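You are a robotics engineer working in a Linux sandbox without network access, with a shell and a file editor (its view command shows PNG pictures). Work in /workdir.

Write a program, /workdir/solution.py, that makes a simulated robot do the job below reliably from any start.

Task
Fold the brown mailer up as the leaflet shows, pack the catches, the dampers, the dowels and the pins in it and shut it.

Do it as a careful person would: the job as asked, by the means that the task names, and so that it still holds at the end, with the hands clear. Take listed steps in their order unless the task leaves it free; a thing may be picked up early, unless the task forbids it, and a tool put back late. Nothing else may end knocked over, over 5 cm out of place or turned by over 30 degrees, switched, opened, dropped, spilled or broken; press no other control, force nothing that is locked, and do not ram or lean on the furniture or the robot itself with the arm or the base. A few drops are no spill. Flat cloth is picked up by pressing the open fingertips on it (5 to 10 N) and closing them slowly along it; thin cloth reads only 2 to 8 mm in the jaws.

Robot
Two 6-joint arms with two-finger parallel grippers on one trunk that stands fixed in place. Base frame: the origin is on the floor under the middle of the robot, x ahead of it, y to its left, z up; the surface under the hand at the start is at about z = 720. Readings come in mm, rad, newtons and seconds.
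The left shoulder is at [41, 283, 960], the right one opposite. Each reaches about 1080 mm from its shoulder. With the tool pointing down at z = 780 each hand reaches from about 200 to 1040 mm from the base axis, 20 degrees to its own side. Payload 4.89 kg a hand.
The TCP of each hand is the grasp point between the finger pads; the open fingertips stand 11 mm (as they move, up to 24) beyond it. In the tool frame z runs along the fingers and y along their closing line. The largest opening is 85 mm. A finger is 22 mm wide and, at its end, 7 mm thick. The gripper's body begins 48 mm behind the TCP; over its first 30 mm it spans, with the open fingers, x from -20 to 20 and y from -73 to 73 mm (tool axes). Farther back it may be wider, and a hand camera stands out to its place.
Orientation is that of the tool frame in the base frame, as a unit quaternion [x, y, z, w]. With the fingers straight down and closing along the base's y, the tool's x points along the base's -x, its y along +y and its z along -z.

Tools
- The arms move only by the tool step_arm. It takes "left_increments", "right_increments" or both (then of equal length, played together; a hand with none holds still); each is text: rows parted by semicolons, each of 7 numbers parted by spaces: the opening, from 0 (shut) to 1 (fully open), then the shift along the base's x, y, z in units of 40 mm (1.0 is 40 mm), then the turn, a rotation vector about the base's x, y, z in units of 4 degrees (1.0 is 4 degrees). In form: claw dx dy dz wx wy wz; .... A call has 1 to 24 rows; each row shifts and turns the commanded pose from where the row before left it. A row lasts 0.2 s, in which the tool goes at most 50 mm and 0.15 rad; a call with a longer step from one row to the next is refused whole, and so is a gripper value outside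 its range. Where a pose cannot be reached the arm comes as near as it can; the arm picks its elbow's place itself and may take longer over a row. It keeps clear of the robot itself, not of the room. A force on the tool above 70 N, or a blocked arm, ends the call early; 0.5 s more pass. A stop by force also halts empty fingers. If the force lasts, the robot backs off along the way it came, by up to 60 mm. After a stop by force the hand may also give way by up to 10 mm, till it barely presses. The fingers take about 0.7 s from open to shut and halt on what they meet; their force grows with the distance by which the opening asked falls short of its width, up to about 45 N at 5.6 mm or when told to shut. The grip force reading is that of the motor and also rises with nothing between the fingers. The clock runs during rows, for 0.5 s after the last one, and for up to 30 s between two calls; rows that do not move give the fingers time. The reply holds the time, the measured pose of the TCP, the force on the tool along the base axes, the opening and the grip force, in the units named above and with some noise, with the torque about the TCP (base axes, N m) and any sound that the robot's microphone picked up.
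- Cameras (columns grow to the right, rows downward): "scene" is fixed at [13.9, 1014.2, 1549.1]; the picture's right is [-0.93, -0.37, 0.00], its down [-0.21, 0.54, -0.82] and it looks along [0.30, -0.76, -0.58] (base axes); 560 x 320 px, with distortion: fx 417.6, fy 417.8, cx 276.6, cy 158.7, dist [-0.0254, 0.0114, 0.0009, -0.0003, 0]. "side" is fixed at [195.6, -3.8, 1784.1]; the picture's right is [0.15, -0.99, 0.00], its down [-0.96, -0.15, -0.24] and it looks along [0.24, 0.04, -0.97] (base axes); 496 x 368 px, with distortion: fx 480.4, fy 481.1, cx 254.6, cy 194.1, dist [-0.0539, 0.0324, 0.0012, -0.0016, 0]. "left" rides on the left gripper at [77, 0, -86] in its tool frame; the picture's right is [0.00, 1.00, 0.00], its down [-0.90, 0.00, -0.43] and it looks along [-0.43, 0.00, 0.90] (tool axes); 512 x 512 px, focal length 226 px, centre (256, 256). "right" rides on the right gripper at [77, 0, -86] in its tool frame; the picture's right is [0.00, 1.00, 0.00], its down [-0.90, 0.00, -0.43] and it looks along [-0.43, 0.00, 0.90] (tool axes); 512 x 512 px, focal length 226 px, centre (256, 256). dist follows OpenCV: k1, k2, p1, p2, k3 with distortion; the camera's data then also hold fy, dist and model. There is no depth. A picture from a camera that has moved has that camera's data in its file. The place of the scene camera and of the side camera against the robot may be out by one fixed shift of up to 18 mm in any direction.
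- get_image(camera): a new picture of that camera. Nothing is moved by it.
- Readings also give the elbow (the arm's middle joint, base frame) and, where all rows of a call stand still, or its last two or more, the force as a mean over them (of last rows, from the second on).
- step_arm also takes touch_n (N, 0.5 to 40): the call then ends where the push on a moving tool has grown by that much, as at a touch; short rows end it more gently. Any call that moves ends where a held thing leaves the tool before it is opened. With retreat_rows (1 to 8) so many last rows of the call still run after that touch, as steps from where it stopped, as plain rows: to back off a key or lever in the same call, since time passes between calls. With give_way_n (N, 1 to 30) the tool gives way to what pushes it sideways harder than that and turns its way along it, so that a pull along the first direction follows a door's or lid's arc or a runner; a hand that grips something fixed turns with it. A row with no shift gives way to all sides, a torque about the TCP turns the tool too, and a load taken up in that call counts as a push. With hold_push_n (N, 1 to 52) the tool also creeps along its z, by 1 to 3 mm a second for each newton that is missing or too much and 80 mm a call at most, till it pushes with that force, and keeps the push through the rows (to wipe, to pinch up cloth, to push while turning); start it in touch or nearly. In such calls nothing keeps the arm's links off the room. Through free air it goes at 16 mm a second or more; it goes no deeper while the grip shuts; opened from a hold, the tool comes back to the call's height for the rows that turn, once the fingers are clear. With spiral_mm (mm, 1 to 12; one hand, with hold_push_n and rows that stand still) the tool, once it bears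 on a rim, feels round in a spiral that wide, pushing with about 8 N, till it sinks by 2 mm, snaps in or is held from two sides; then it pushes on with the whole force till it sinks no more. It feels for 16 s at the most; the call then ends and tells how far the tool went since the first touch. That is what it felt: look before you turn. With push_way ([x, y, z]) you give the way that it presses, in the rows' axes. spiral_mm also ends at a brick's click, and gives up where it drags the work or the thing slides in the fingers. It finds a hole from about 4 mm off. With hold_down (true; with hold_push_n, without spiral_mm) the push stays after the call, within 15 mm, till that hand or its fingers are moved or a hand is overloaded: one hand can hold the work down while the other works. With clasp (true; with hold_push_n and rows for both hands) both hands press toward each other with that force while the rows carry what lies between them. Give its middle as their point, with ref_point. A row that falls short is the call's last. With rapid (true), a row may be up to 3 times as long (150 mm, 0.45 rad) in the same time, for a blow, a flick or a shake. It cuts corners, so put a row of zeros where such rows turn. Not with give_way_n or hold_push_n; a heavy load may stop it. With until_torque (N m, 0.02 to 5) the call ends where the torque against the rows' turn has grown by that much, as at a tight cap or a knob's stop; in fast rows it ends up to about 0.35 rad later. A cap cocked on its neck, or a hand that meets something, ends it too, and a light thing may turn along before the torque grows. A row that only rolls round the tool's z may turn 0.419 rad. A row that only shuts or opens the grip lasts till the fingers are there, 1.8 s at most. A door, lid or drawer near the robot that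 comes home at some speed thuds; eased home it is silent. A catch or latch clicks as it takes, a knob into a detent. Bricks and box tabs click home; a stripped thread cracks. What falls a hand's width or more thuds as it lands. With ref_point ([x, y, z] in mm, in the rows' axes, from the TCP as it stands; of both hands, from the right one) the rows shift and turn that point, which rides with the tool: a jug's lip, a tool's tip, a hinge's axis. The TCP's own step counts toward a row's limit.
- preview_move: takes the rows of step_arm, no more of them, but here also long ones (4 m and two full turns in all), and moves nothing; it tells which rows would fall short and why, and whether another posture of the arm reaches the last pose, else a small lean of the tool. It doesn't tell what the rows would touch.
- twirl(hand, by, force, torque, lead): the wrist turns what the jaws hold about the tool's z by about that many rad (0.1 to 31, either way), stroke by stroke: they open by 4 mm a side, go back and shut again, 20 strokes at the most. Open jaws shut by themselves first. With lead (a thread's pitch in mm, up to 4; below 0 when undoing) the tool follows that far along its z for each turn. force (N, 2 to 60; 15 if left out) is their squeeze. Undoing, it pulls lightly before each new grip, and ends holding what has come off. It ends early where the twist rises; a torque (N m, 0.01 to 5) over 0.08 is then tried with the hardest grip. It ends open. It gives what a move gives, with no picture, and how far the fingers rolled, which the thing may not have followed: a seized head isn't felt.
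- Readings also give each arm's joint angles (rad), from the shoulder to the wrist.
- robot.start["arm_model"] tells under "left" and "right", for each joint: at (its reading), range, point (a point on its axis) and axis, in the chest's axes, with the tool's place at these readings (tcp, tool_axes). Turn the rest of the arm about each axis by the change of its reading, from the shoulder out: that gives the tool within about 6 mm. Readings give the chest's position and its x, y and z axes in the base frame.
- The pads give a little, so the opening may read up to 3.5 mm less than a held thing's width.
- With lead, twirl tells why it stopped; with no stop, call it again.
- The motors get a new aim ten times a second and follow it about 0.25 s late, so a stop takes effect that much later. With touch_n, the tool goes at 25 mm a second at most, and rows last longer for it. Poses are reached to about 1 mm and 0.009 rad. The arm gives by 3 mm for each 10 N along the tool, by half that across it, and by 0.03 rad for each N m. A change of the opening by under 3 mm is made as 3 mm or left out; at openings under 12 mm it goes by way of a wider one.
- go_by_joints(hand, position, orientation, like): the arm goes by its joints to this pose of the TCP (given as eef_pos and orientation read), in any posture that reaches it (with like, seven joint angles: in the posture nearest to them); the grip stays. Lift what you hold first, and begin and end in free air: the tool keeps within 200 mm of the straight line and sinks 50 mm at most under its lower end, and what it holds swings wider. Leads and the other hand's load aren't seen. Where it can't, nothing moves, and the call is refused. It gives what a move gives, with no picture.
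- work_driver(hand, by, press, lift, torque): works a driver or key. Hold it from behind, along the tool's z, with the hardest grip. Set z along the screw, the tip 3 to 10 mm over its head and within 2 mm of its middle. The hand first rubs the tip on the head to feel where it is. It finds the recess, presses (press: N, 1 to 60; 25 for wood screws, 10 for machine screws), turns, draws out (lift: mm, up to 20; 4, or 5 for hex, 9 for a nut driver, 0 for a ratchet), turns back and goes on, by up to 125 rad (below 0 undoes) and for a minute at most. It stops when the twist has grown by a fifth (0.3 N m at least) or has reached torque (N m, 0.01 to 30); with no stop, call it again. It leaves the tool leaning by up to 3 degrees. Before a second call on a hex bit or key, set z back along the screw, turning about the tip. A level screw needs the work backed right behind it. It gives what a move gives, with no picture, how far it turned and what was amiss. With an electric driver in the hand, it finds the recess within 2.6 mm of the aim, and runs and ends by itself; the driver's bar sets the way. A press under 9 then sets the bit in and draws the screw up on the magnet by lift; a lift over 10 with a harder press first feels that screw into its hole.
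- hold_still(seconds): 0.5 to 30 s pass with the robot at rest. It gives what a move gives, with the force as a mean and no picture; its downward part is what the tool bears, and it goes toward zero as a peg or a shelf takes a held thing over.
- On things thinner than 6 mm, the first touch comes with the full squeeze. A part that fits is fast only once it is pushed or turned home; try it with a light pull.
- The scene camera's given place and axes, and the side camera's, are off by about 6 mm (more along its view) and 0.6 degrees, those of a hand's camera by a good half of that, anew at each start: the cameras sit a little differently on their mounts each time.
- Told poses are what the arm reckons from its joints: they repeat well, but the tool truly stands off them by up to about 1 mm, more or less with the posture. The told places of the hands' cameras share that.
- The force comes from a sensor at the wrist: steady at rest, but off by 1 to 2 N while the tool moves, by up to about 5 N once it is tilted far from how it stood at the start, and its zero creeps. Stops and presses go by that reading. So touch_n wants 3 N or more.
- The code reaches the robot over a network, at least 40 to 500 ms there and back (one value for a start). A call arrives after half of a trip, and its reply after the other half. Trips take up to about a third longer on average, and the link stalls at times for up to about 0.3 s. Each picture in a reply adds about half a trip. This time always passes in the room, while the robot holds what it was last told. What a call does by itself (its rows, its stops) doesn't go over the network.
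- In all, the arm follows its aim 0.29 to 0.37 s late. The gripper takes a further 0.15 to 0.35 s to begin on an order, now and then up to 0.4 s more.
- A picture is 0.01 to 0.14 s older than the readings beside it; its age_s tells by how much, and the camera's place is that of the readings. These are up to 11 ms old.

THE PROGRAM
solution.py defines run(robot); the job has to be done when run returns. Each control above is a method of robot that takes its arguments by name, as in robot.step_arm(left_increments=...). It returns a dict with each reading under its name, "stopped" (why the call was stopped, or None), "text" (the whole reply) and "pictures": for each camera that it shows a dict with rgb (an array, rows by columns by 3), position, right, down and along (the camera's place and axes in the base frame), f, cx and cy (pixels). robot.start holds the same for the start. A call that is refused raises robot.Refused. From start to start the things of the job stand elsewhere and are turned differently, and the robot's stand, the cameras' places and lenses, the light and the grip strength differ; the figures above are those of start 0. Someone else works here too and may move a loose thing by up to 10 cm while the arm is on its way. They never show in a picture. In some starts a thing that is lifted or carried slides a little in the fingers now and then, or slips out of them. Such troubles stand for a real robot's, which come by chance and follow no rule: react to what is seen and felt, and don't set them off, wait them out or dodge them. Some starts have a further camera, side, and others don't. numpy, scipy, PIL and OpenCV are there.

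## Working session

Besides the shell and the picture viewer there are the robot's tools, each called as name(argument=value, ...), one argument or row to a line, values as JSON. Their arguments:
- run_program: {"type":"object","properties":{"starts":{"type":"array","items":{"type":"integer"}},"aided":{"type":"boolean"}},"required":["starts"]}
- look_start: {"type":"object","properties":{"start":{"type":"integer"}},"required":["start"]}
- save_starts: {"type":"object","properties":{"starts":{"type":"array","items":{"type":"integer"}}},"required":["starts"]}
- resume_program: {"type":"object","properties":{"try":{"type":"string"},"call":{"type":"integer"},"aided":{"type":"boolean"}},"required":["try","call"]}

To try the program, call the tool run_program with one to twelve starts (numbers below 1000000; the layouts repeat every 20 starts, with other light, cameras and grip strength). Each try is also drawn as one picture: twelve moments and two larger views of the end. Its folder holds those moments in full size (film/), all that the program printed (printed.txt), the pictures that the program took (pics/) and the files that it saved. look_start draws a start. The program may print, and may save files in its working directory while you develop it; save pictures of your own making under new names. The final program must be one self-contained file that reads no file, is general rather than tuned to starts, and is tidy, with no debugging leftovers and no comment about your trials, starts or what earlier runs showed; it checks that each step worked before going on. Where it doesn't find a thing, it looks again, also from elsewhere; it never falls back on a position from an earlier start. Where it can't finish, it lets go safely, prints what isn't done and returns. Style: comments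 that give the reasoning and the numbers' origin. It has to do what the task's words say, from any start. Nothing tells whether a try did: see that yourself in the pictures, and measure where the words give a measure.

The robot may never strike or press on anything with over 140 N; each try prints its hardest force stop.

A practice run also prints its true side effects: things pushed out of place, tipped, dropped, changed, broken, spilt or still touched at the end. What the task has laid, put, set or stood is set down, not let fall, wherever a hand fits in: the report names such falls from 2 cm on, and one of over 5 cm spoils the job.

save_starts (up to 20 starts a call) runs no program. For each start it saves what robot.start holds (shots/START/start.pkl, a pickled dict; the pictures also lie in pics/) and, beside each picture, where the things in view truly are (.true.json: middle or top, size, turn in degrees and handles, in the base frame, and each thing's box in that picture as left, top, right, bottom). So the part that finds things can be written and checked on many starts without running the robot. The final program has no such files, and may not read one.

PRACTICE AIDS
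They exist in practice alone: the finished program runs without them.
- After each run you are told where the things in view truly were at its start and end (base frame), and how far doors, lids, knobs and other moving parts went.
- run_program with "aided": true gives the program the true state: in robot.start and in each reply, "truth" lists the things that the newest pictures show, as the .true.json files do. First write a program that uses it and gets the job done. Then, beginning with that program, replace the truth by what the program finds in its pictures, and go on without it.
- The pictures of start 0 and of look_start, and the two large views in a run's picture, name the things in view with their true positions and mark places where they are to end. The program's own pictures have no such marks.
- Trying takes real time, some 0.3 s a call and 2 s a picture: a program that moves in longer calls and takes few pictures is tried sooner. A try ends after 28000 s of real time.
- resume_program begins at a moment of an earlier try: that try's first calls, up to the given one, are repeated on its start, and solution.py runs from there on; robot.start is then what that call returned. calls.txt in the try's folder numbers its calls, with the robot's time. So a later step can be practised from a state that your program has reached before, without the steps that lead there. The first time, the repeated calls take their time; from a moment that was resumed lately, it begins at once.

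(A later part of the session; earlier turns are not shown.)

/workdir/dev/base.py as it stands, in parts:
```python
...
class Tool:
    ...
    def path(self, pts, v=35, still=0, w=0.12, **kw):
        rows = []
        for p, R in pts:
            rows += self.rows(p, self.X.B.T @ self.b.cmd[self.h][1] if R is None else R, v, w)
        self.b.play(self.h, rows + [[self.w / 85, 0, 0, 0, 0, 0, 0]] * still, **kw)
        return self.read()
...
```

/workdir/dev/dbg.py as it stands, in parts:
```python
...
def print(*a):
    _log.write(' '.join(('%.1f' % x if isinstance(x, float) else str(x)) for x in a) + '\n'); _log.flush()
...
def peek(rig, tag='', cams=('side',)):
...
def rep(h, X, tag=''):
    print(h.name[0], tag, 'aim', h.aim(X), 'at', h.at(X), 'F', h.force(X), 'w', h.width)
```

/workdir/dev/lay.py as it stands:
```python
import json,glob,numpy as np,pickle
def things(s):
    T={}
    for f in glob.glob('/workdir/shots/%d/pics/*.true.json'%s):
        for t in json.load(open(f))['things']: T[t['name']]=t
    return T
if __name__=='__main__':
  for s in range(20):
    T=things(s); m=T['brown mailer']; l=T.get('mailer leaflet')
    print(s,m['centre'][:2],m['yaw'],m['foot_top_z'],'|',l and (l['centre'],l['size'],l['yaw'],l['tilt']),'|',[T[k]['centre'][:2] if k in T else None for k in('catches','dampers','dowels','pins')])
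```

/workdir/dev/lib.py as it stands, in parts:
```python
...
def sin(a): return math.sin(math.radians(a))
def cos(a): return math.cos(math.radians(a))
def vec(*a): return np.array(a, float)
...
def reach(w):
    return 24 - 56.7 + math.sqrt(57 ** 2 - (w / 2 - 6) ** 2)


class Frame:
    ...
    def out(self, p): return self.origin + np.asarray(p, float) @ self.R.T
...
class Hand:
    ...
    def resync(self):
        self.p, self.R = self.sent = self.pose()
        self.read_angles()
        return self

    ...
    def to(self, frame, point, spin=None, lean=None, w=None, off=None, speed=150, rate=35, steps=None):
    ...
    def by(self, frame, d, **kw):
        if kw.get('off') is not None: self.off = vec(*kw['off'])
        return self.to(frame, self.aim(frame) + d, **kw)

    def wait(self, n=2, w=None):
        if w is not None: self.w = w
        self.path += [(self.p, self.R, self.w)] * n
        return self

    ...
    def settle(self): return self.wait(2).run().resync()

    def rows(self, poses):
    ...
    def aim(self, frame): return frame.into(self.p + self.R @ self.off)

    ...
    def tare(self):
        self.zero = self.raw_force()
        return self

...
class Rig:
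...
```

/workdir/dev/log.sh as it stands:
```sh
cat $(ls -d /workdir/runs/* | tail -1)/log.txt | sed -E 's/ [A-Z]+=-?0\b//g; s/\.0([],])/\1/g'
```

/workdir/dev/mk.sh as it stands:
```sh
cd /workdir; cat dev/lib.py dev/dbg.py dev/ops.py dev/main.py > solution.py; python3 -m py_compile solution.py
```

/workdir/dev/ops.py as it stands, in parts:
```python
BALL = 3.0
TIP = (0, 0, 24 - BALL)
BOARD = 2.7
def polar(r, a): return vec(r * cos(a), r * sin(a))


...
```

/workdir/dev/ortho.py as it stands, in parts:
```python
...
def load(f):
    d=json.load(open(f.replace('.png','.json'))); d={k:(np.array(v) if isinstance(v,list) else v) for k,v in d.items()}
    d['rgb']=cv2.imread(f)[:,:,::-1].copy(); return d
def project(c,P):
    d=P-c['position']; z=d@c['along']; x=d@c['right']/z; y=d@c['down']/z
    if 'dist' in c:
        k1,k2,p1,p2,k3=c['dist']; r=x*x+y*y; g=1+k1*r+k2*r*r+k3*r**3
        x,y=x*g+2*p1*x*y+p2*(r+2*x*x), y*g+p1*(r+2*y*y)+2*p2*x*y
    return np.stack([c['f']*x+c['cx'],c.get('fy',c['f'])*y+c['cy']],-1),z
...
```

View /tmp/v.png

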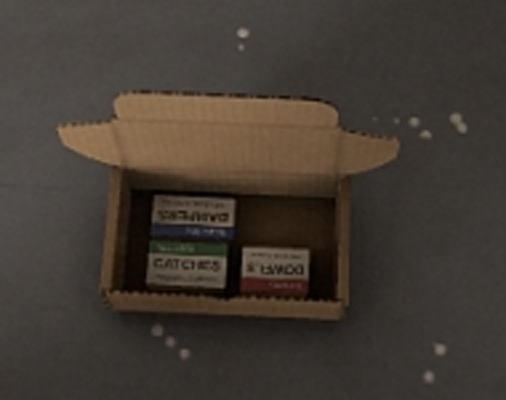

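```bash
cd /workdir; cat >> dev/ops.py <<'E'


def pinch_flap(rig, X, H, s):
    H.to(X, (s * 120, 40, 260), -90 + 90 * s, (s * 15, 0), w=50, off=(0, 0, 24)).to(X, (s * 40, 54, 250)).settle()
    H.to(X, (s * 10, 54, 148), speed=80).wait(6, w=0).by(X, (0, 0, -1.5)).wait(2).run(); rep(H, X, 'flap')


def fold_wing(rig, X, P, s, gap):
    def show(tag): P.wait(2).run(); peek(rig, tag, ('side', P.name)); rep(P, X)
    w, z = 40, 112
    P.to(X, (s * 200, 100, 190), -90 + 90 * s, (s * 55, 0), w=w, off=(0, 0, reach(w))).settle().to(X, (s * 120, 95, z))
    for a in np.arange(-10, 101, 10):
        x, y = (87, 54 + w / 2 + 3) + polar(30, -a) + polar(10, 90 - a)
        P.to(X, (s * x, y, z), speed=40)
        if a == 30: show('30')
    show('100')
    P.to(X, (s * 58, 49, z), speed=40); show('in')
    P.to(X, (s * 58, 42.5, z), w=26, steps=3).wait(2).to(X, (s * 58, 55.35 - max(gap, BOARD) / 2, z), w=gap, steps=5).wait(2); show('clamp')


def free_wing(X, P, s):
    P.wait(4, w=24).settle().by(X, (s * 82, 0, 57), speed=80)


def fold_flap(rig, X, P, s):
    P.to(X, (0, 85, 250), -90 + 90 * s, (s * 15, 0), w=0, off=TIP).settle().to(X, (0, 70, 197), speed=80)
    for f in np.arange(0, 113, 8):
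        y, z = (54, 161.2) + polar(36, 90 + f) + polar(BALL + BOARD / 2, f)
        P.to(X, (0, y, z), speed=30)
    P.wait(2).run(); peek(rig, 'flap', ('side', 'right')); rep(P, X)
    P.to(X, (0, 10, 240), speed=80).run(); peek(rig, 'flap rest', ('side', 'right'))
E
cat > dev/main.py <<'E'
def run(robot):
    rig = Rig(robot); L, R = rig.left, rig.right
    X = Frame(438, 18, -89)
    L.angles[0] = 180; R.angles[0] = 180; L.resync(); R.resync()
    pinch_flap(rig, X, L, -1)
    fold_wing(rig, X, R, 1, 0)
    L.wait(4, w=40).settle().by(X, (-25, 0, 95)).run()
    R.by(X, (0, 0, -1.5)).run()
    fold_flap(rig, X, L, -1)
    L.to(X, (-200, 60, 250))
    fold_wing(rig, X, L, -1, 10)
    free_wing(X, L, -1); free_wing(X, R, 1); rig.run(); peek(rig, 'end', ('side', 'left', 'right'))
E
sh dev/mk.sh
```

```text
(no output)
```

resume_program(
  try="040_start15",
  call=206,
  aided=true,
)

```text
start 15: the program ran to its end; ended at 514 s after 44 calls; force stops 0; side effects: none; picture: runs/041_start15/film.png
truly, at the start (base frame, mm): brown mailer middle [435.0, 15.0, 721.0], turned -97.0 degrees; catches middle [494.0, 334.0, 729.0], turned -6.0 degrees; brown mailer inside top [439.0, 14.0, 723.0], turned -97.0 degrees; dampers middle [599.0, 290.0, 729.0], turned 107.0 degrees; dowels middle [502.0, -266.0, 729.0], turned 2.0 degrees; pins middle [390.0, -317.0, 729.0], turned -91.0 degrees; brown mailer right lid wing middle [583.0, -111.0, 721.0], turned to 0.0 degrees (shut 90.0, open 0.0); brown mailer right back ear middle [500.0, -113.0, 721.0], turned to 0.0 degrees (shut 90.0, open 0.0); brown mailer tuck flap middle [671.0, -14.0, 721.0], turned to -0.0 degrees (shut 90.0, open 0.0); mailer leaflet middle [822.0, 32.0, 853.0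], turned -80.0 degrees; brown mailer lid middle [595.0, -5.0, 721.0], turned to -0.0 degrees (shut 90.0, open 0.0); brown mailer right inner wall middle [412.0, -171.0, 721.0], turned to 0.0 degrees (shut 90.0, open 0.0); brown mailer left lid wing middle [609.0, 101.0, 721.0], turned to 0.0 degrees (shut 90.0, open 0.0); brown mailer right wall top middle [416.0, -141.0, 721.0], turned to 0.0 degrees (shut 90.0, open 0.0); brown mailer back wall middle [516.0, 5.0, 721.0], turned to -0.0 degrees (shut 90.0, open 0.0); brown mailer right outer wall middle [420.0, -111.0, 721.0], turned to -0.0 degrees (shut 90.0, open 0.0)
truly, at the end (base frame, mm): brown mailer middle [447.0, 24.0, 721.0], turned -89.0 degrees; catches middle [427.0, 60.0, 732.0], turned -89.0 degrees; brown mailer inside top [451.0, 24.0, 723.0], turned -89.0 degrees; dampers middle [470.0, 59.0, 732.0], turned 91.0 degrees; dowels middle [426.0, -15.0, 732.0], turned 90.0 degrees; pins middle [390.0, -317.0, 729.0], turned -91.0 degrees; brown mailer left lid wing middle [480.0, 111.0, 830.0], turned to 94.0 degrees (shut 90.0, open 0.0); brown mailer right lid wing middle [483.0, -57.0, 830.0], turned to 103.6 degrees (shut 90.0, open 0.0); brown mailer left wall top middle [445.0, 120.0, 777.0], turned to 84.9 degrees (shut 90.0, open 0.0); brown mailer right wall top middle [449.0, -71.0, 777.0], turned to 87.2 degrees (shut 90.0, open 0.0); brown mailer tuck flap middle [481.0, 25.0, 893.0], turned to 59.8 degrees (shut 90.0, open 0.0); brown mailer left outer wall middle [445.0, 123.0, 749.0], turned to 89.5 degrees (shut 90.0, open 0.0); brown mailer left inner wall middle [445.0, 116.0, 750.0], turned to 94.3 degrees (shut 90.0, open 0.0); brown mailer lid middle [501.0, 25.0, 829.0],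 turned to -0.5 degrees (shut 90.0, open 0.0); brown mailer right outer wall middle [449.0, -74.0, 749.0], turned to 89.5 degrees (shut 90.0, open 0.0); brown mailer right inner wall middle [449.0, -67.0, 750.0], turned to 92.1 degrees (shut 90.0, open 0.0)
truly, parts that move: brown mailer right lid wing turns from 90 (shut) to 0 (open) degrees: 0 at the start, -0.9 to 172 on the way, 103.6 at the end; brown mailer right back ear turns from 90 (shut) to 0 (open) degrees: 0 at the start, 0 to 0 on the way, 0 at the end; brown mailer tuck flap turns from 90 (shut) to 0 (open) degrees: -0 at the start, -0.4 to 112.7 on the way, 59.8 at the end; brown mailer lid turns from 90 (shut) to 0 (open) degrees: -0 at the start, -0.7 to 0.7 on the way, -0.5 at the end; brown mailer right inner wall turns from 90 (shut) to 0 (open) degrees: 0 at the start, 0 to 92.1 on the way, 92.1 at the end; brown mailer left lid wing turns from 90 (shut) to 0 (open) degrees: 0 at the start, 0 to 167.2 on the way, 94 at the end; brown mailer right wall top turns from 90 (shut) to 0 (open) degrees: 0 at the start, 0 to 87.2 on the way, 87.2 at the end; brown mailer back wall turns from 90 (shut) to 0 (open) degrees: -0 at the start, -0 to 90.8 on the way, 90.1 at the end
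```

```bash
cd /workdir; sed -i 's|s/\\.0(\[\],\])/\\1/g|s/\\.0([],])/\\1/g|' dev/log.sh; sh dev/log.sh | sed -E 's/ [LR](IW|OW|WT|FE|BE)=[0-9]+//g'; ls runs/041*/pics | grep png | tail -24 | tr '\n' ' '
```

```text
l flap aim [-10.   54.  146.5] at [-10.9  54.4 147.8] F [0.6 0.2 3.1] w 2.9
#6 30 BW=90 RLW=19 ([436, 20, 721], -91, 0)
r  aim [118.   70.7 112. ] at [118.4  71.2 112.4] F [-1.1  7.  -0.7] w 40.0
#9 100 BW=90 RLW=89 TF=1 ([436, 20, 721], -91, 0)
r  aim [ 91.6  45.7 112. ] at [ 92.9  45.9 111.9] F [ 2.5  5.7 -1.1] w 41.2
#12 in BW=90 FW=90 RLW=145 TF=1 ([437, 20, 722], -90, 0)
r  aim [ 58.  49. 112.] at [ 58.3  48.7 112. ] F [ 0.9  3.8 -0.9] w 40.3
#15 clamp BW=90 FW=90 RLW=172 ([439, 18, 721], -89, 0)
r  aim [ 58.  54. 112.] at [ 57.7  53.  112. ] F [ 1.5  0.4 -0.5] w 7.5
#22 flap BW=91 FW=90 L=1 RLW=172 TF=113 ([442, 19, 721], -89, 0)
l  aim [  0.   19.  151.7] at [ -0.   20.1 153.8] F [1.1 0.3 6.3] w 0.0
#25 flap rest BW=91 FW=90 L=-1 RLW=172 TF=60 ([441, 20, 721], -89, 0)
#29 30 BW=90 LLW=21 RLW=172 TF=60 ([438, 19, 721], -87, 0)
l  aim [-118.    70.7  112. ] at [-117.8   70.9  111.6] F [2.8 3.3 1. ] w 39.7
#32 100 LLW=92 RLW=172 TF=60 ([439, 18, 721], -88, 0)
l  aim [-91.6  45.7 112. ] at [-92.3  45.4 111.7] F [0.3 2.1 0.3] w 41.2
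#35 in LLW=143 RLW=172 TF=60 ([440, 19, 721], -89, 0)
l  aim [-58.  49. 112.] at [-58.2  48.5 111.6] F [1.8 0.1 0.6] w 40.0
#38 clamp LLW=167 RLW=172 TF=60 ([439, 19, 721], -88, 0)
l  aim [-58.   50.3 112. ] at [-58.4  50.4 111.9] F [1.1 1.4 0.4] w 11.3
#44 end LLW=94 RLW=104 TF=60 ([447, 24, 721], -89, 0)
255_side.png 260_side.png 261_right.png 263_side.png 264_right.png 267_side.png 268_right.png 270_side.png 271_right.png 277_side.png 278_right.png 280_side.png 281_right.png 285_side.png 286_left.png 288_side.png 289_left.png 291_side.png 292_left.png 294_side.png 295_left.png 299_side.png 300_left.png 301_right.png 
```

```bash
cd /workdir; cat >> dev/ops.py <<'E'


def straddle(X, P, s, lid, fold, steps):
    """Fingertips on the lid and on the tuck flap, 30 mm either side of their crease."""
    crease = (54, 56.6) + polar(104.6, 180 - lid)
    skin = BALL + BOARD / 2
    a = crease + polar(30, -lid) + polar(skin, 90 - lid)
    b = crease + polar(30, 180 - lid + fold) + polar(skin, 90 - lid + fold)
    w = np.linalg.norm(a - b) - 2 * BALL
    return P.to(X, (0, *(a + b) / 2), lean=(0, lid - fold / 2), w=w, off=(0, 0, reach(w) - BALL), steps=steps)


def close_lid(rig, X, H, P, s):
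    def show(tag): P.wait(2).run(); peek(rig, tag, ('side', H.name)); rep(P, X)
    H.to(X, (-s * 200, -30, 150), -90, (-s * 40, 0), w=0, off=TIP)
    H.to(X, (-s * 96, -30, 80)).settle().tare().to(X, (-s * 96, -30, 67), speed=25).to(X, (-s * 96, -30, 57), speed=5).wait(2).run(); rep(H, X, 'hold')
    P.to(X, (s * 100, 46, 250), -90 + 90 * s, (0, 0), w=50, off=(0, 0, reach(50))).to(X, (0, 46, 215), lean=(0, 20)).settle()
    P.to(X, (0, 46, 185), speed=60)
    straddle(X, P, s, 90, 70, 6); show('on')
    straddle(X, P, s, 85, 95, 6); show('95')
    for lid in np.arange(81, 21, -4):
        straddle(X, P, s, lid, np.interp(lid, [40, 81], [110, 97]), 1 if lid > 40 else 2)
        if lid in (61, 37, 29): show(lid)
    straddle(X, P, s, 22, 108, 2); show('in')
    P.off = vec(0, s * (P.w / 2 + BALL), reach(P.w) - BALL)
    print(P.aim(X))
    at = lambda lid: (0, *((54, 56.6) + polar(74.6, 180 - lid) + polar(BALL + BOARD / 2, 90 - lid)))
    P.to(X, at(21), lean=(0, 0), speed=30, rate=25)
    for lid in np.arange(18, -1, -3): P.to(X, at(lid), speed=20)
    show('shut')
    P.by(X, (0, 0, -2.5), speed=5); show('press')
    P.by(X, (0, 0, 60), speed=40); show('free')
    H.by(X, (0, 0, 10), speed=30).by(X, (-s * 60, 0, 60)); P.wait(20); show('end')
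E
cat > dev/main.py <<'E'
def run(robot):
    rig = Rig(robot); L, R = rig.left, rig.right
    X = Frame(447, 24, -89)
    L.angles[0] = 90; R.angles[0] = 270; L.resync(); R.resync()
    close_lid(rig, X, R, L, -1)
E
sh dev/mk.sh; sed -i 's|$| \| sed -E "s/ [LR](IW\|OW\|WT\|FE\|BE)=(8[4-9]\|9[0-5])\\b//g"|' dev/log.sh; cat dev/log.sh
```

```text
cat $(ls -d /workdir/runs/* | tail -1)/log.txt | sed -E 's/ [A-Z]+=-?0\b//g; s/\.0([],])/\1/g' | sed -E "s/ [LR](IW|OW|WT|FE|BE)=(8[4-9]|9[0-5])\b//g"
```

resume_program(
  try="041_start15",
  call=250,
  aided=true,
)

```text
start 15: the program ran to its end; ended at 563 s after 34 calls; force stops 0; side effects: none; picture: runs/042_start15/film.png
truly, at the start (base frame, mm): brown mailer middle [435.0, 15.0, 721.0], turned -97.0 degrees; catches middle [494.0, 334.0, 729.0], turned -6.0 degrees; brown mailer inside top [439.0, 14.0, 723.0], turned -97.0 degrees; dampers middle [599.0, 290.0, 729.0], turned 107.0 degrees; dowels middle [502.0, -266.0, 729.0], turned 2.0 degrees; pins middle [390.0, -317.0, 729.0], turned -91.0 degrees; brown mailer right lid wing middle [583.0, -111.0, 721.0], turned to 0.0 degrees (shut 90.0, open 0.0); brown mailer right back ear middle [500.0, -113.0, 721.0], turned to 0.0 degrees (shut 90.0, open 0.0); brown mailer tuck flap middle [671.0, -14.0, 721.0], turned to -0.0 degrees (shut 90.0, open 0.0); mailer leaflet middle [822.0, 32.0, 853.0], turned -80.0 degrees; brown mailer lid middle [595.0, -5.0, 721.0], turned to -0.0 degrees (shut 90.0, open 0.0); brown mailer right inner wall middle [412.0, -171.0, 721.0], turned to 0.0 degrees (shut 90.0, open 0.0); brown mailer left lid wing middle [609.0, 101.0, 721.0], turned to 0.0 degrees (shut 90.0, open 0.0); brown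 mailer right wall top middle [416.0, -141.0, 721.0], turned to 0.0 degrees (shut 90.0, open 0.0); brown mailer back wall middle [516.0, 5.0, 721.0], turned to -0.0 degrees (shut 90.0, open 0.0); brown mailer right outer wall middle [420.0, -111.0, 721.0], turned to -0.0 degrees (shut 90.0, open 0.0)
truly, at the end (base frame, mm): brown mailer middle [482.0, 26.0, 721.0], turned -90.0 degrees; catches middle [463.0, 63.0, 732.0], turned -90.0 degrees; brown mailer inside top [486.0, 26.0, 723.0], turned -90.0 degrees; dampers middle [506.0, 61.0, 732.0], turned 90.0 degrees; dowels middle [460.0, -13.0, 732.0], turned 89.0 degrees; pins middle [390.0, -317.0, 729.0], turned -91.0 degrees; brown mailer lid middle [483.0, 26.0, 775.0], turned to 90.6 degrees (shut 90.0, open 0.0); brown mailer tuck flap middle [431.0, 27.0, 750.0], turned to 88.9 degrees (shut 90.0, open 0.0); brown mailer front wall middle [428.0, 27.0, 749.0], turned to 89.3 degrees (shut 90.0, open 0.0); brown mailer right wall top middle [482.0, -69.0, 777.0], turned to 87.1 degrees (shut 90.0, open 0.0); brown mailer left wall top middle [483.0, 122.0, 777.0], turned to 84.9 degrees (shut 90.0, open 0.0); brown mailer right lid wing middle [483.0, -56.0, 756.0], turned to 103.3 degrees (shut 90.0, open 0.0); brown mailer left lid wing middle [483.0, 112.0, 755.0], turned to 93.9 degrees (shut 90.0, open 0.0); brown mailer back wall middle [536.0, 26.0, 749.0], turned to 90.6 degrees (shut 90.0, open 0.0); brown mailer right inner wall middle [482.0, -65.0, 750.0], turned to 92.2 degrees (shut 90.0, open 0.0); brown mailer left inner wall middle [483.0, 118.0, 750.0], turned to 94.3 degrees (shut 90.0, open 0.0)
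truly, parts that move: brown mailer right lid wing turns from 90 (shut) to 0 (open) degrees: 0 at the start, -0.9 to 172 on the way, 103.3 at the end; brown mailer right back ear turns from 90 (shut) to 0 (open) degrees: 0 at the start, 0 to 0 on the way, 0 at the end; brown mailer tuck flap turns from 90 (shut) to 0 (open) degrees: -0 at the start, -0.4 to 112.7 on the way, 88.9 at the end; brown mailer lid turns from 90 (shut) to 0 (open) degrees: -0 at the start, -0.7 to 90.6 on the way, 90.6 at the end; brown mailer right inner wall turns from 90 (shut) to 0 (open) degrees: 0 at the start, 0 to 92.2 on the way, 92.2 at the end; brown mailer left lid wing turns from 90 (shut) to 0 (open) degrees: 0 at the start, 0 to 167.2 on the way, 93.9 at the end; brown mailer right wall top turns from 90 (shut) to 0 (open) degrees: 0 at the start, 0 to 87.2 on the way, 87.1 at the end; brown mailer back wall turns from 90 (shut) to 0 (open) degrees: -0 at the start, -0 to 91.4 on the way, 90.6 at the end
```

```bash
cd /workdir; sh dev/log.sh; ls runs/042*/pics | grep png | tail -24 | tr '\n' ' '
```

```text
r hold aim [ 96. -30.  57.] at [ 95.9 -29.7  61.5] F [-1.  -1.7 13.1] w 0.0
#6 on BW=90 FW=90 LLW=94 L=1 RLW=104 TF=69 ([447, 24, 721], -89, 0)
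l  aim [  0.   42.8 153.4] at [  0.4  42.7 153.3] F [0.5 3.2 1. ] w 47.6
#9 95 BW=90 FW=90 LLW=94 L=6 RLW=104 TF=93 ([447, 24, 721], -89, 0)
l  aim [  0.   33.2 145.6] at [  0.1  33.2 145.9] F [0.6 2.6 2. ] w 40.9
#12 61 BW=91 FW=90 LLW=94 L=27 RLW=103 TF=102 ([447, 24, 721], -89, 0)
l  aim [ -0.   -0.1 127.5] at [  0.4  -0.6 128.6] F [1.  1.2 2.5] w 38.3
NOTE 13 ['stopped in row 9 (left hand): the held thing left the tool; the commanded pose is now the measured one']
#16 37 BW=91 FW=90 LLW=94 L=52 RLW=103 TF=107 ([449, 25, 721], -89, 0)
l  aim [  0.  -22.7  98.6] at [ -0.2 -22.6  99. ] F [-1.6 -3.3  5.3] w 37.1
#19 29 BW=91 FW=90 LLW=94 L=59 RLW=103 TF=106 ([450, 25, 721], -89, 0)
l  aim [  0.  -27.8  87.5] at [  0.2 -27.3  88.2] F [-0.5 -3.   3.2] w 37.1
#22 in BW=91 FW=90 LLW=94 L=67 RLW=103 TF=104 ([450, 25, 721], -89, 0)
l  aim [ -0.  -31.5  77.4] at [ -0.  -31.2  77.7] F [ 0.5 -2.   3.5] w 37.7
[  0.1 -49.4  66.2]
#25 shut BW=91 FW=89 LLW=94 L=89 RLW=103 TF=90 ([482, 26, 721], -90, 0)
l  aim [  0.  -20.6  61. ] at [  0.  -19.8  61. ] F [ 0.4 -0.7  2.8] w 35.7
#28 press BW=91 FW=89 LLW=94 L=91 RLW=103 TF=89 ([482, 26, 721], -90, 0)
l  aim [  0.  -20.6  58.5] at [  0.2 -19.8  59.4] F [-0.4 -0.8  4.7] w 35.7
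#31 free BW=91 FW=89 LLW=94 L=91 RLW=103 TF=89 ([482, 26, 721], -90, 0)
l  aim [  0.  -20.6 118.5] at [  0.1 -20.  118.1] F [ 0.5  0.2 -0.4] w 35.7
#34 end BW=91 FW=89 LLW=94 L=91 RLW=103 TF=89 ([482, 26, 721], -90, 0)
l  aim [  0.  -20.6 118.5] at [  0.1 -20.  118.1] F [ 0.5  0.3 -0.8] w 35.7
303_right.png 309_side.png 310_right.png 312_side.png 313_right.png 315_side.png 316_right.png 319_side.png 320_right.png 322_side.png 323_right.png 326_side.png 327_right.png 329_side.png 330_right.png 332_side.png 333_right.png 335_side.png 336_right.png 338_side.png 339_right.png 
```

```bash
cd /workdir; sed -i 's/P.off = vec(0, s \* (P.w/P.off = vec(0, -s * (P.w/' dev/ops.py
python3 - <<'E'
import cv2,numpy as np,os
T=[]
for s in range(20):
    im=cv2.imread('/workdir/shots/%d/pics/000_left.png'%s)[:400]
    im=cv2.resize(im,(320,250),interpolation=cv2.INTER_AREA); cv2.putText(im,str(s)+(' S' if os.path.exists('/workdir/shots/%d/pics/000_side.png'%s) else ''),(4,20),0,.7,(0,255,255),2); T.append(im)
cv2.imwrite('/tmp/v.png',np.vstack([np.hstack(T[i:i+5]) for i in range(0,20,5)]))
E
```

```text
(no output)
```

View /tmp/v.png

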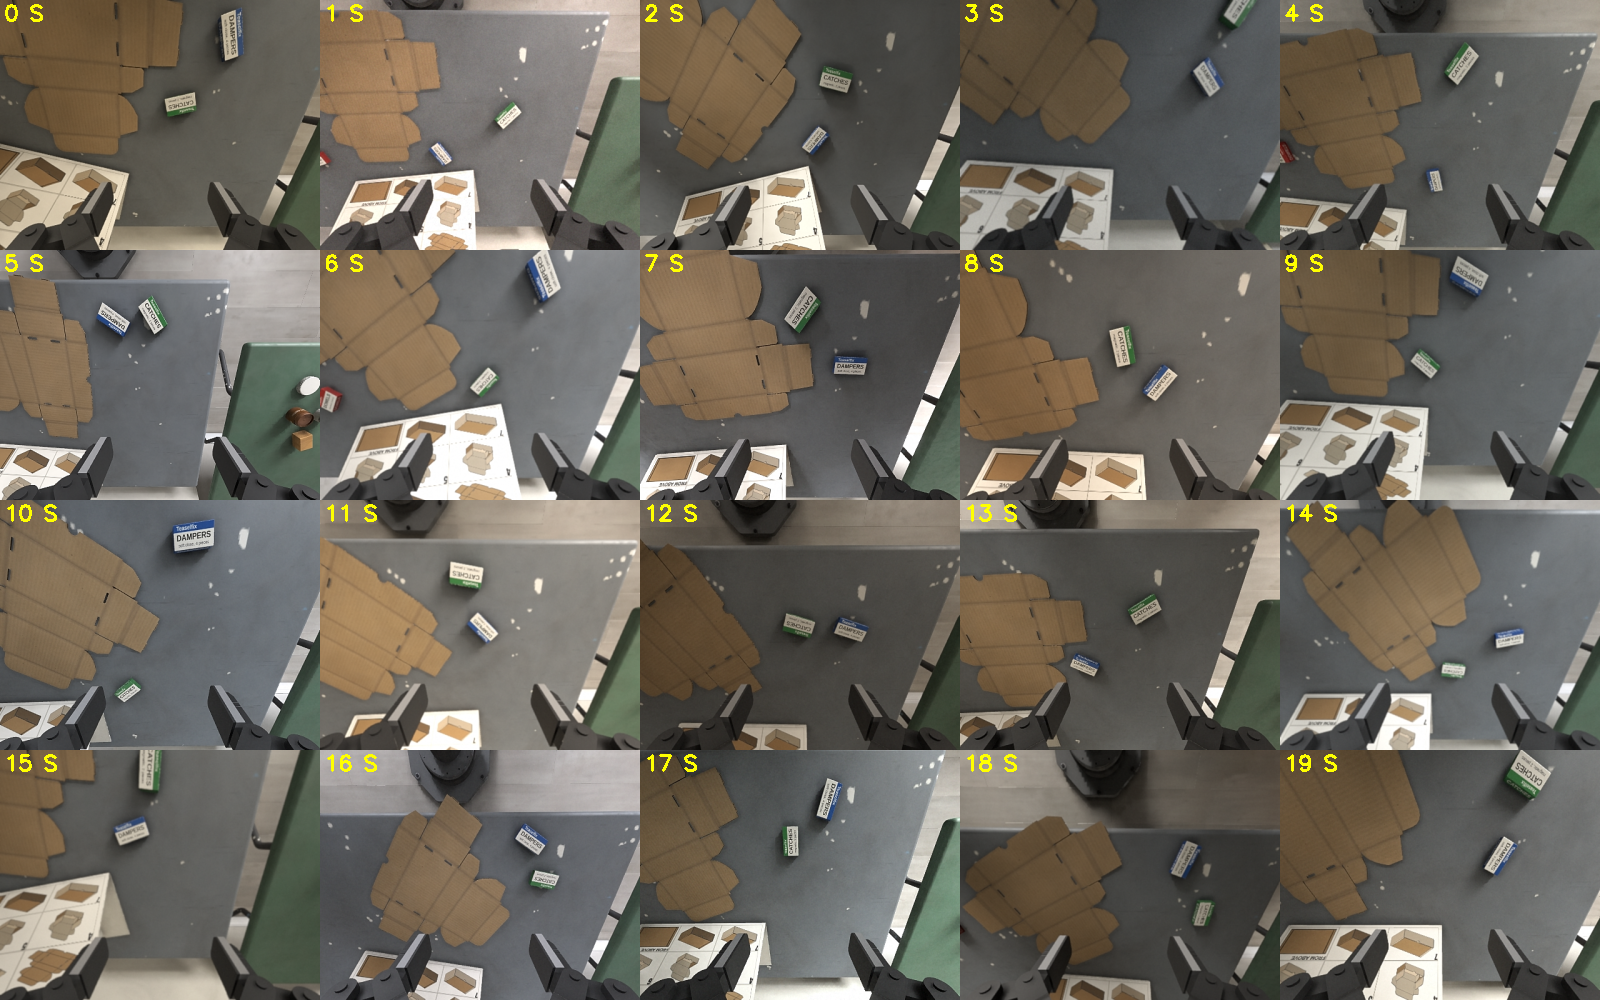

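```bash
cd /workdir; python3 - <<'E'
import sys,pickle; sys.path.insert(0,'dev')
from lay import *
E=[245,393,395,280,390,445,335,460,405,240,380,450,440,365,295,265,390,335,450,228]
for s in range(20):
    T=things(s); l=T['mailer leaflet']; st=pickle.load(open('shots/%d/start.pkl'%s,'rb')); c=st['pictures']['left']
    print(s,T['brown mailer']['foot_top_z'],'edge',E[s],'leaf',l['centre'][:2],l['yaw'],round(c['f'],1),c['cx'],c['rgb'].shape[0],np.round(st['left_eef_pos']),np.round(st['right_eef_pos']),st['chest position'])
print({k:v for k,v in c.items() if k!='rgb'}); print(l)
import cv2
from ortho import *
T=[]
for s,h in ((0,'left'),(0,'right'),(12,'left'),(12,'right'),(10,'left'),(8,'right')):
    c=load('shots/%d/pics/000_%s.png'%(s,h)); tt=things(s)
    for n in (('catches','dampers') if h=='left' else ('dowels','pins')):
        uv,_=project(c,np.array(tt[n]['centre'])); T.append(cv2.resize(cv2.getRectSubPix(c['rgb'],(90,90),tuple(map(float,uv))),(270,270),interpolation=cv2.INTER_CUBIC))
cv2.imwrite('/tmp/v.png',np.vstack([np.hstack(T[:6]),np.hstack(T[6:])])[:,:,::-1])
E
```

```text
0 [720.0, 723.0] edge 245 leaf [746.0, -104.0] -105.0 225.9 256.0 512 [576. 214. 985.] [ 530. -185. 1016.] [0.1, 0.3, 960.2]Traceback (most recent call last):
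  File "<stdin>", line 5, in <module>
KeyError: 'mailer leaflet'
```

View /tmp/v.png

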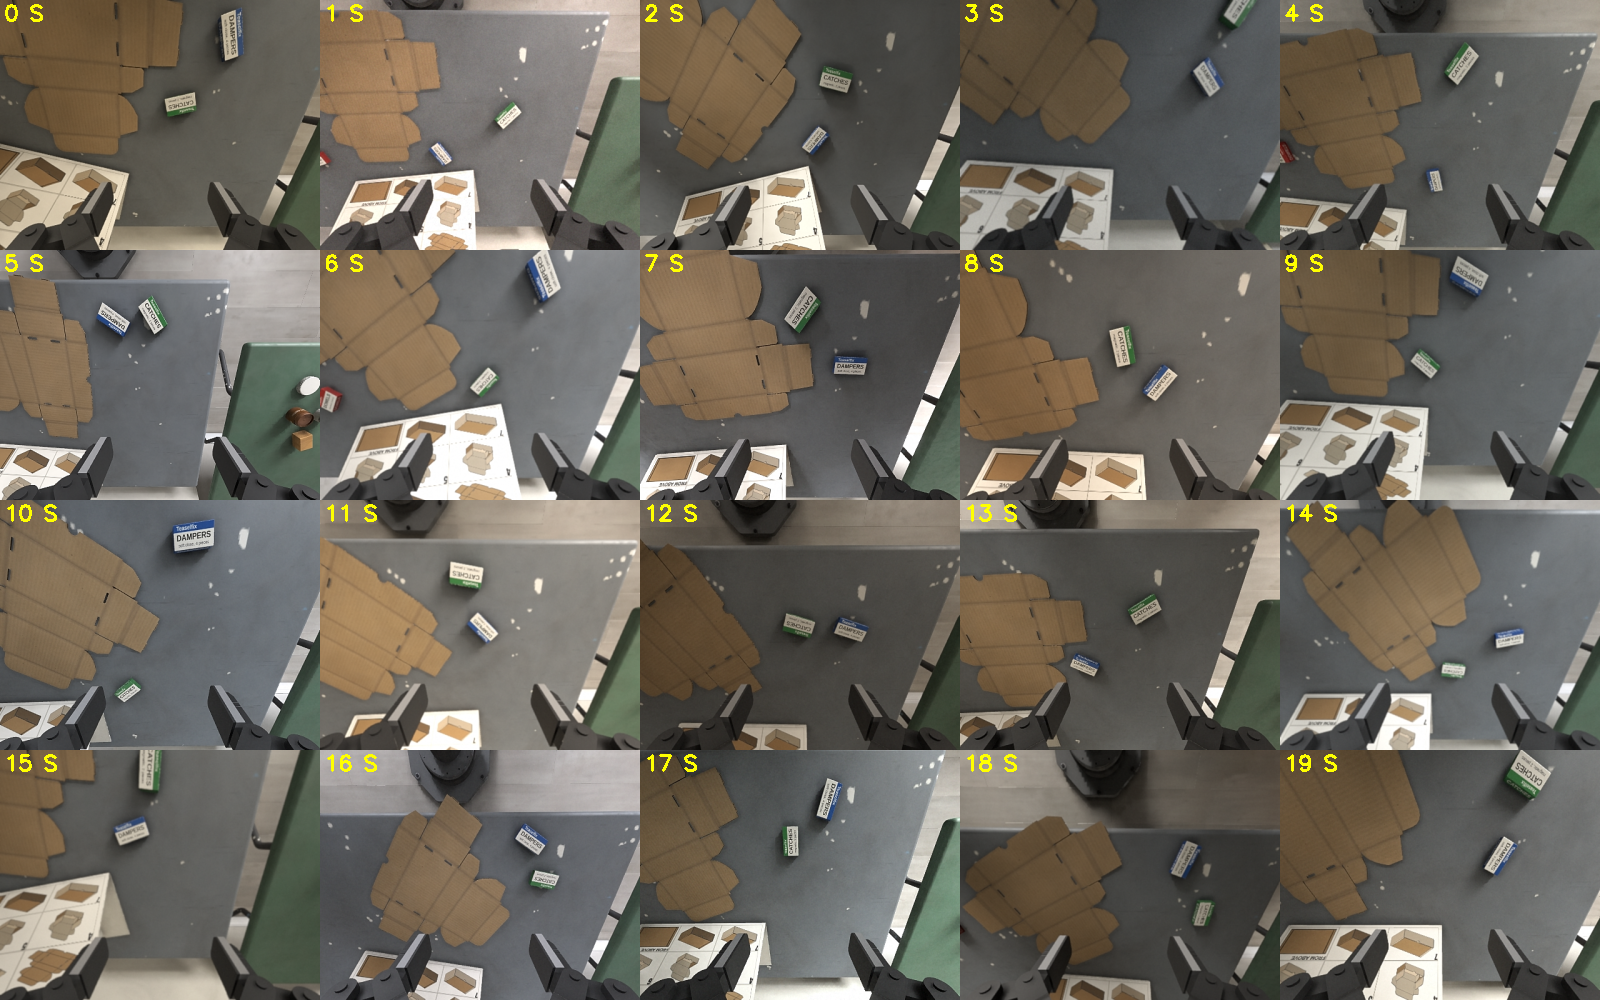

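```bash
cd /workdir; rm /tmp/v.png; python3 - <<'E'
import sys,pickle; sys.path.insert(0,'dev')
from lay import *
E=[245,393,395,280,390,445,335,460,405,240,380,450,440,365,295,265,390,335,450,228]
for s in range(20):
    T=things(s); l=T.get('mailer leaflet'); st=pickle.load(open('shots/%d/start.pkl'%s,'rb')); c=st['pictures']['left']
    print(s,T['brown mailer']['foot_top_z'][0],E[s],l and (l['centre'][:2],l['yaw']),round(c['f']),c['rgb'].shape[0],np.round(st['left_eef_pos']),np.round(st['right_eef_pos']))
print({k:v for k,v in c.items() if k!='rgb'}); print(l)
import cv2
from ortho import *
T=[]
for s,h in ((0,'left'),(0,'right'),(12,'left'),(12,'right'),(10,'left'),(8,'right')):
    c=load('shots/%d/pics/000_%s.png'%(s,h)); tt=things(s)
    for n in (('catches','dampers') if h=='left' else ('dowels','pins')):
        uv,_=project(c,np.array(tt[n]['centre'])); T.append(cv2.resize(cv2.getRectSubPix(c['rgb'],(90,90),tuple(map(float,uv))),(240,240),interpolation=cv2.INTER_CUBIC))
cv2.imwrite('/tmp/v.png',np.vstack([np.hstack(T[:6]),np.hstack(T[6:])])[:,:,::-1])
E
```

```text
0 720.0 245 ([746.0, -104.0], -105.0) 226 512 [576. 214. 985.] [ 530. -185. 1016.]
1 720.0 393 None 226 512 [ 636.  320. 1060.] [ 618. -263. 1006.]
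2 720.0 395 ([919.0, 82.0], -75.0) 226 512 [ 649.  235. 1013.] [ 601. -298.  982.]
3 720.0 280 None 226 512 [ 643.   70. 1002.] [ 525. -304.  971.]
4 720.0 390 None 226 512 [ 578.  188. 1005.] [ 518. -305. 1025.]
5 720.0 445 None 226 512 [ 649.  359. 1045.] [ 597. -278. 1059.]
6 720.0 335 ([865.0, 179.0], -80.0) 226 512 [656. 314. 998.] [ 665. -228.  993.]
7 720.0 460 None 226 512 [663. 296. 984.] [ 543. -138. 1053.]
8 720.0 405 None 226 512 [644. 108. 954.] [ 624. -495.  986.]
9 720.0 240 ([770.0, -78.0], -94.0) 226 512 [ 583.  176. 1026.] [ 609. -359. 1007.]
10 720.0 380 None 226 512 [641. 314. 974.] [ 544. -139. 1058.]
11 720.0 450 None 226 512 [612. 394. 995.] [ 635. -108. 1012.]
12 720.0 440 None 226 512 [605. 243. 969.] [ 601. -217. 1063.]
13 720.0 365 None 226 512 [581. 392. 987.] [ 582. -186. 1013.]
14 720.0 295 None 226 512 [ 516.  217. 1015.] [ 621. -285.  998.]
15 720.0 265 ([822.0, 32.0], -80.0) 226 512 [ 700.  353. 1010.] [ 677. -224. 1006.]
16 720.0 390 None 226 512 [ 533.  172. 1022.] [ 648. -286.  955.]
17 720.0 335 ([862.0, 30.0], -90.0) 226 512 [ 601.  355. 1046.] [ 710. -279.  981.]
18 720.0 450 None 226 512 [547. 121. 976.] [ 644. -285. 1043.]
19 720.0 228 ([799.0, 10.0], -90.0) 226 512 [569. 213. 972.] [ 696. -369. 1061.]
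{'position': array([ 491.9,  213.6, 1060.2]), 'right': array([-0.0021,  1.    , -0.0034]), 'down': array([0.9022, 0.0034, 0.4315]), 'along': array([ 0.4315, -0.0022, -0.9022]), 'f': 225.9, 'cx': 256.0, 'cy': 256.0, 'age_s': 0.116}
{'name': 'mailer leaflet', 'centre': [799.0, 10.0, 853.0], 'size': [420.0, 193.0, 265.0], 'yaw': -90.0, 'tilt': 0, 'foot_top_z': [720.0, 985.0], 'box': [0, 280, 260, 512]}
```

View /tmp/v.png

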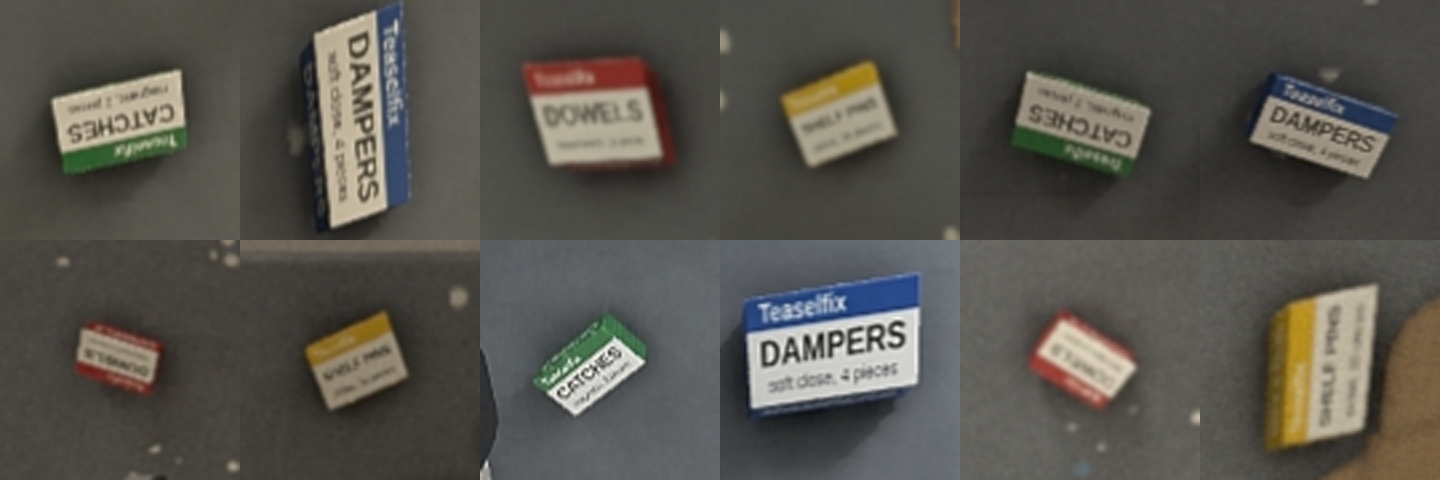

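```bash
cd /workdir; cat > dev/col.py <<'E'
import sys; sys.path.insert(0,'dev')
from lay import *; from ortho import *
np.set_printoptions(precision=2,suppress=True,linewidth=200)
def samp(c,t,pts,z):
    a=np.radians(t['yaw']); P=np.array([[t['centre'][0]+np.cos(a)*x-np.sin(a)*y,t['centre'][1]+np.sin(a)*x+np.cos(a)*y,z] for x,y in pts])
    uv,_=project(c,P); ok=(uv>3).all(1)&(uv[:,0]<508)&(uv[:,1]<290)
    return c['rgb'][uv[ok,1].astype(int),uv[ok,0].astype(int)].astype(float)
S={}
for s in range(20):
  T=things(s)
  for h in('left','right'):
    c=load('shots/%d/pics/000_%s.png'%(s,h)); im=c['rgb'][:290].reshape(-1,3).astype(float)
    g=im[(im.max(1)-im.min(1)<.25*im.max(1))&(im.max(1)>35)]; tab=np.median(g,0); S.setdefault('tab',[]).append(tab)
    v=samp(c,T['brown mailer'],[(x,y) for x in range(-80,81,20) for y in range(-90,200,20)],723)
    if len(v)>10: S.setdefault('card',[]).append(np.median(v,0)/tab)
    for n in('catches','dampers','dowels','pins'):
        uv,_=project(c,np.array(T[n]['centre'])+[0,0,9])
        if not(25<uv[0]<487 and 25<uv[1]<270): continue
        v=samp(c,T[n],[(x,y) for x in range(-26,27,2) for y in range(-18,19,1)],738)/tab
        sat=v.max(1)-v.min(1); S.setdefault(n,[]).append(np.median(v[sat>np.percentile(sat,85)],0)); S.setdefault('white',[]).append(np.median(v[v.min(1)>np.percentile(v.min(1),65)],0))
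for k,v in S.items():
    v=np.array(v); f=np.c_[v[:,1],np.log(v[:,0]/v[:,1]),np.log(v[:,1]/v[:,2]),np.log(v[:,0]/v[:,2])]; print(k,len(v),'min',f.min(0),'med',np.median(f,0),'max',f.max(0))
E
python3 dev/col.py
```

```text
tab 40 min [63.   -0.07 -0.06 -0.13] med [90.5   0.    0.02  0.02] max [132.     0.08   0.1    0.15]
card 40 min [0.79 0.11 0.27 0.37] med [1.03 0.22 0.31 0.53] max [1.58 0.24 0.35 0.58]
catches 17 min [ 0.84 -0.67  0.27 -0.14] med [ 1.01 -0.56  0.54 -0.03] max [ 1.18 -0.19  0.62  0.12]
white 66 min [ 1.51 -0.04  0.   -0.03] med [1.99 0.04 0.05 0.09] max [2.64 0.07 0.11 0.19]
dampers 19 min [ 0.62 -0.6  -0.56 -1.15] med [ 0.74 -0.4  -0.51 -0.9 ] max [ 1.   -0.16 -0.35 -0.51]
dowels 14 min [0.41 0.7  0.07 0.78] med [0.53 1.04 0.13 1.18] max [0.76 1.18 0.21 1.38]
pins 16 min [1.14 0.11 0.81 1.  ] med [1.43 0.21 1.1  1.31] max [1.76 0.27 1.32 1.59]
```

```bash
cd /workdir; cat > dev/main.py <<'E'
import pickle
def run(robot):
    rig = Rig(robot); L, R = rig.left, rig.right
    W = Frame(0, 0, 0); out = []
    for x, turn in ((450, 0), (660, 90)):
        for h, s in ((L, 1), (R, -1)): h.to(W, (x, s * 220, 340), 180 - s * turn, (0, 0), w=85, off=(0, 0, 0), speed=220, rate=40).wait(2)
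        rig.run()
        for h in (L, R): out.append((h.name, robot.get_image(camera=h.name)['pictures'][h.name], {k: v for k, v in rig.last.items() if k != 'pictures'}))
    pickle.dump(out, open('survey.pkl', 'wb'))
    if abs(robot.start['left_eef_pos'][0] - 575.9) > .2: return
    R.to(W, (500, -300, 150), 180, (0, 0)).settle()
    def ok(x, y, spin, lean):
        keep = R.p, R.R, R.angles.copy(), R.sent
        R.to(W, (x, y, 8), spin, lean, off=(0, 0, 20), steps=6); rows = R.rows(R.path); R.path = []
        R.p, R.R, R.angles, R.sent = keep
        return robot.preview_move(right_increments=rows)
    r = ok(390, -317, 179, (-15, 0)); print({k: v for k, v in r.items() if k != 'pictures'})
    r = ok(500, -317, 179, (-15, 0)); print({k: v for k, v in r.items() if k != 'pictures'})
    good = r['text']
    for spin, lean in ((180, (-15, 0)), (180, (0, 0)), (180, (15, 0)), (100, (0, 0)), (260, (0, 0))):
        row = []
        for y in (-150, -250, -350, -450):
            lo, hi = 240, 480
            for _ in range(4):
                m = (lo + hi) / 2
                if 'short' in ok(m, y, spin, lean)['text'].replace(good, ''): lo = m
                else: hi = m
            row.append(hi)
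        print(spin, lean, row)
E
sh dev/mk.sh
```

```text
(no output)
```

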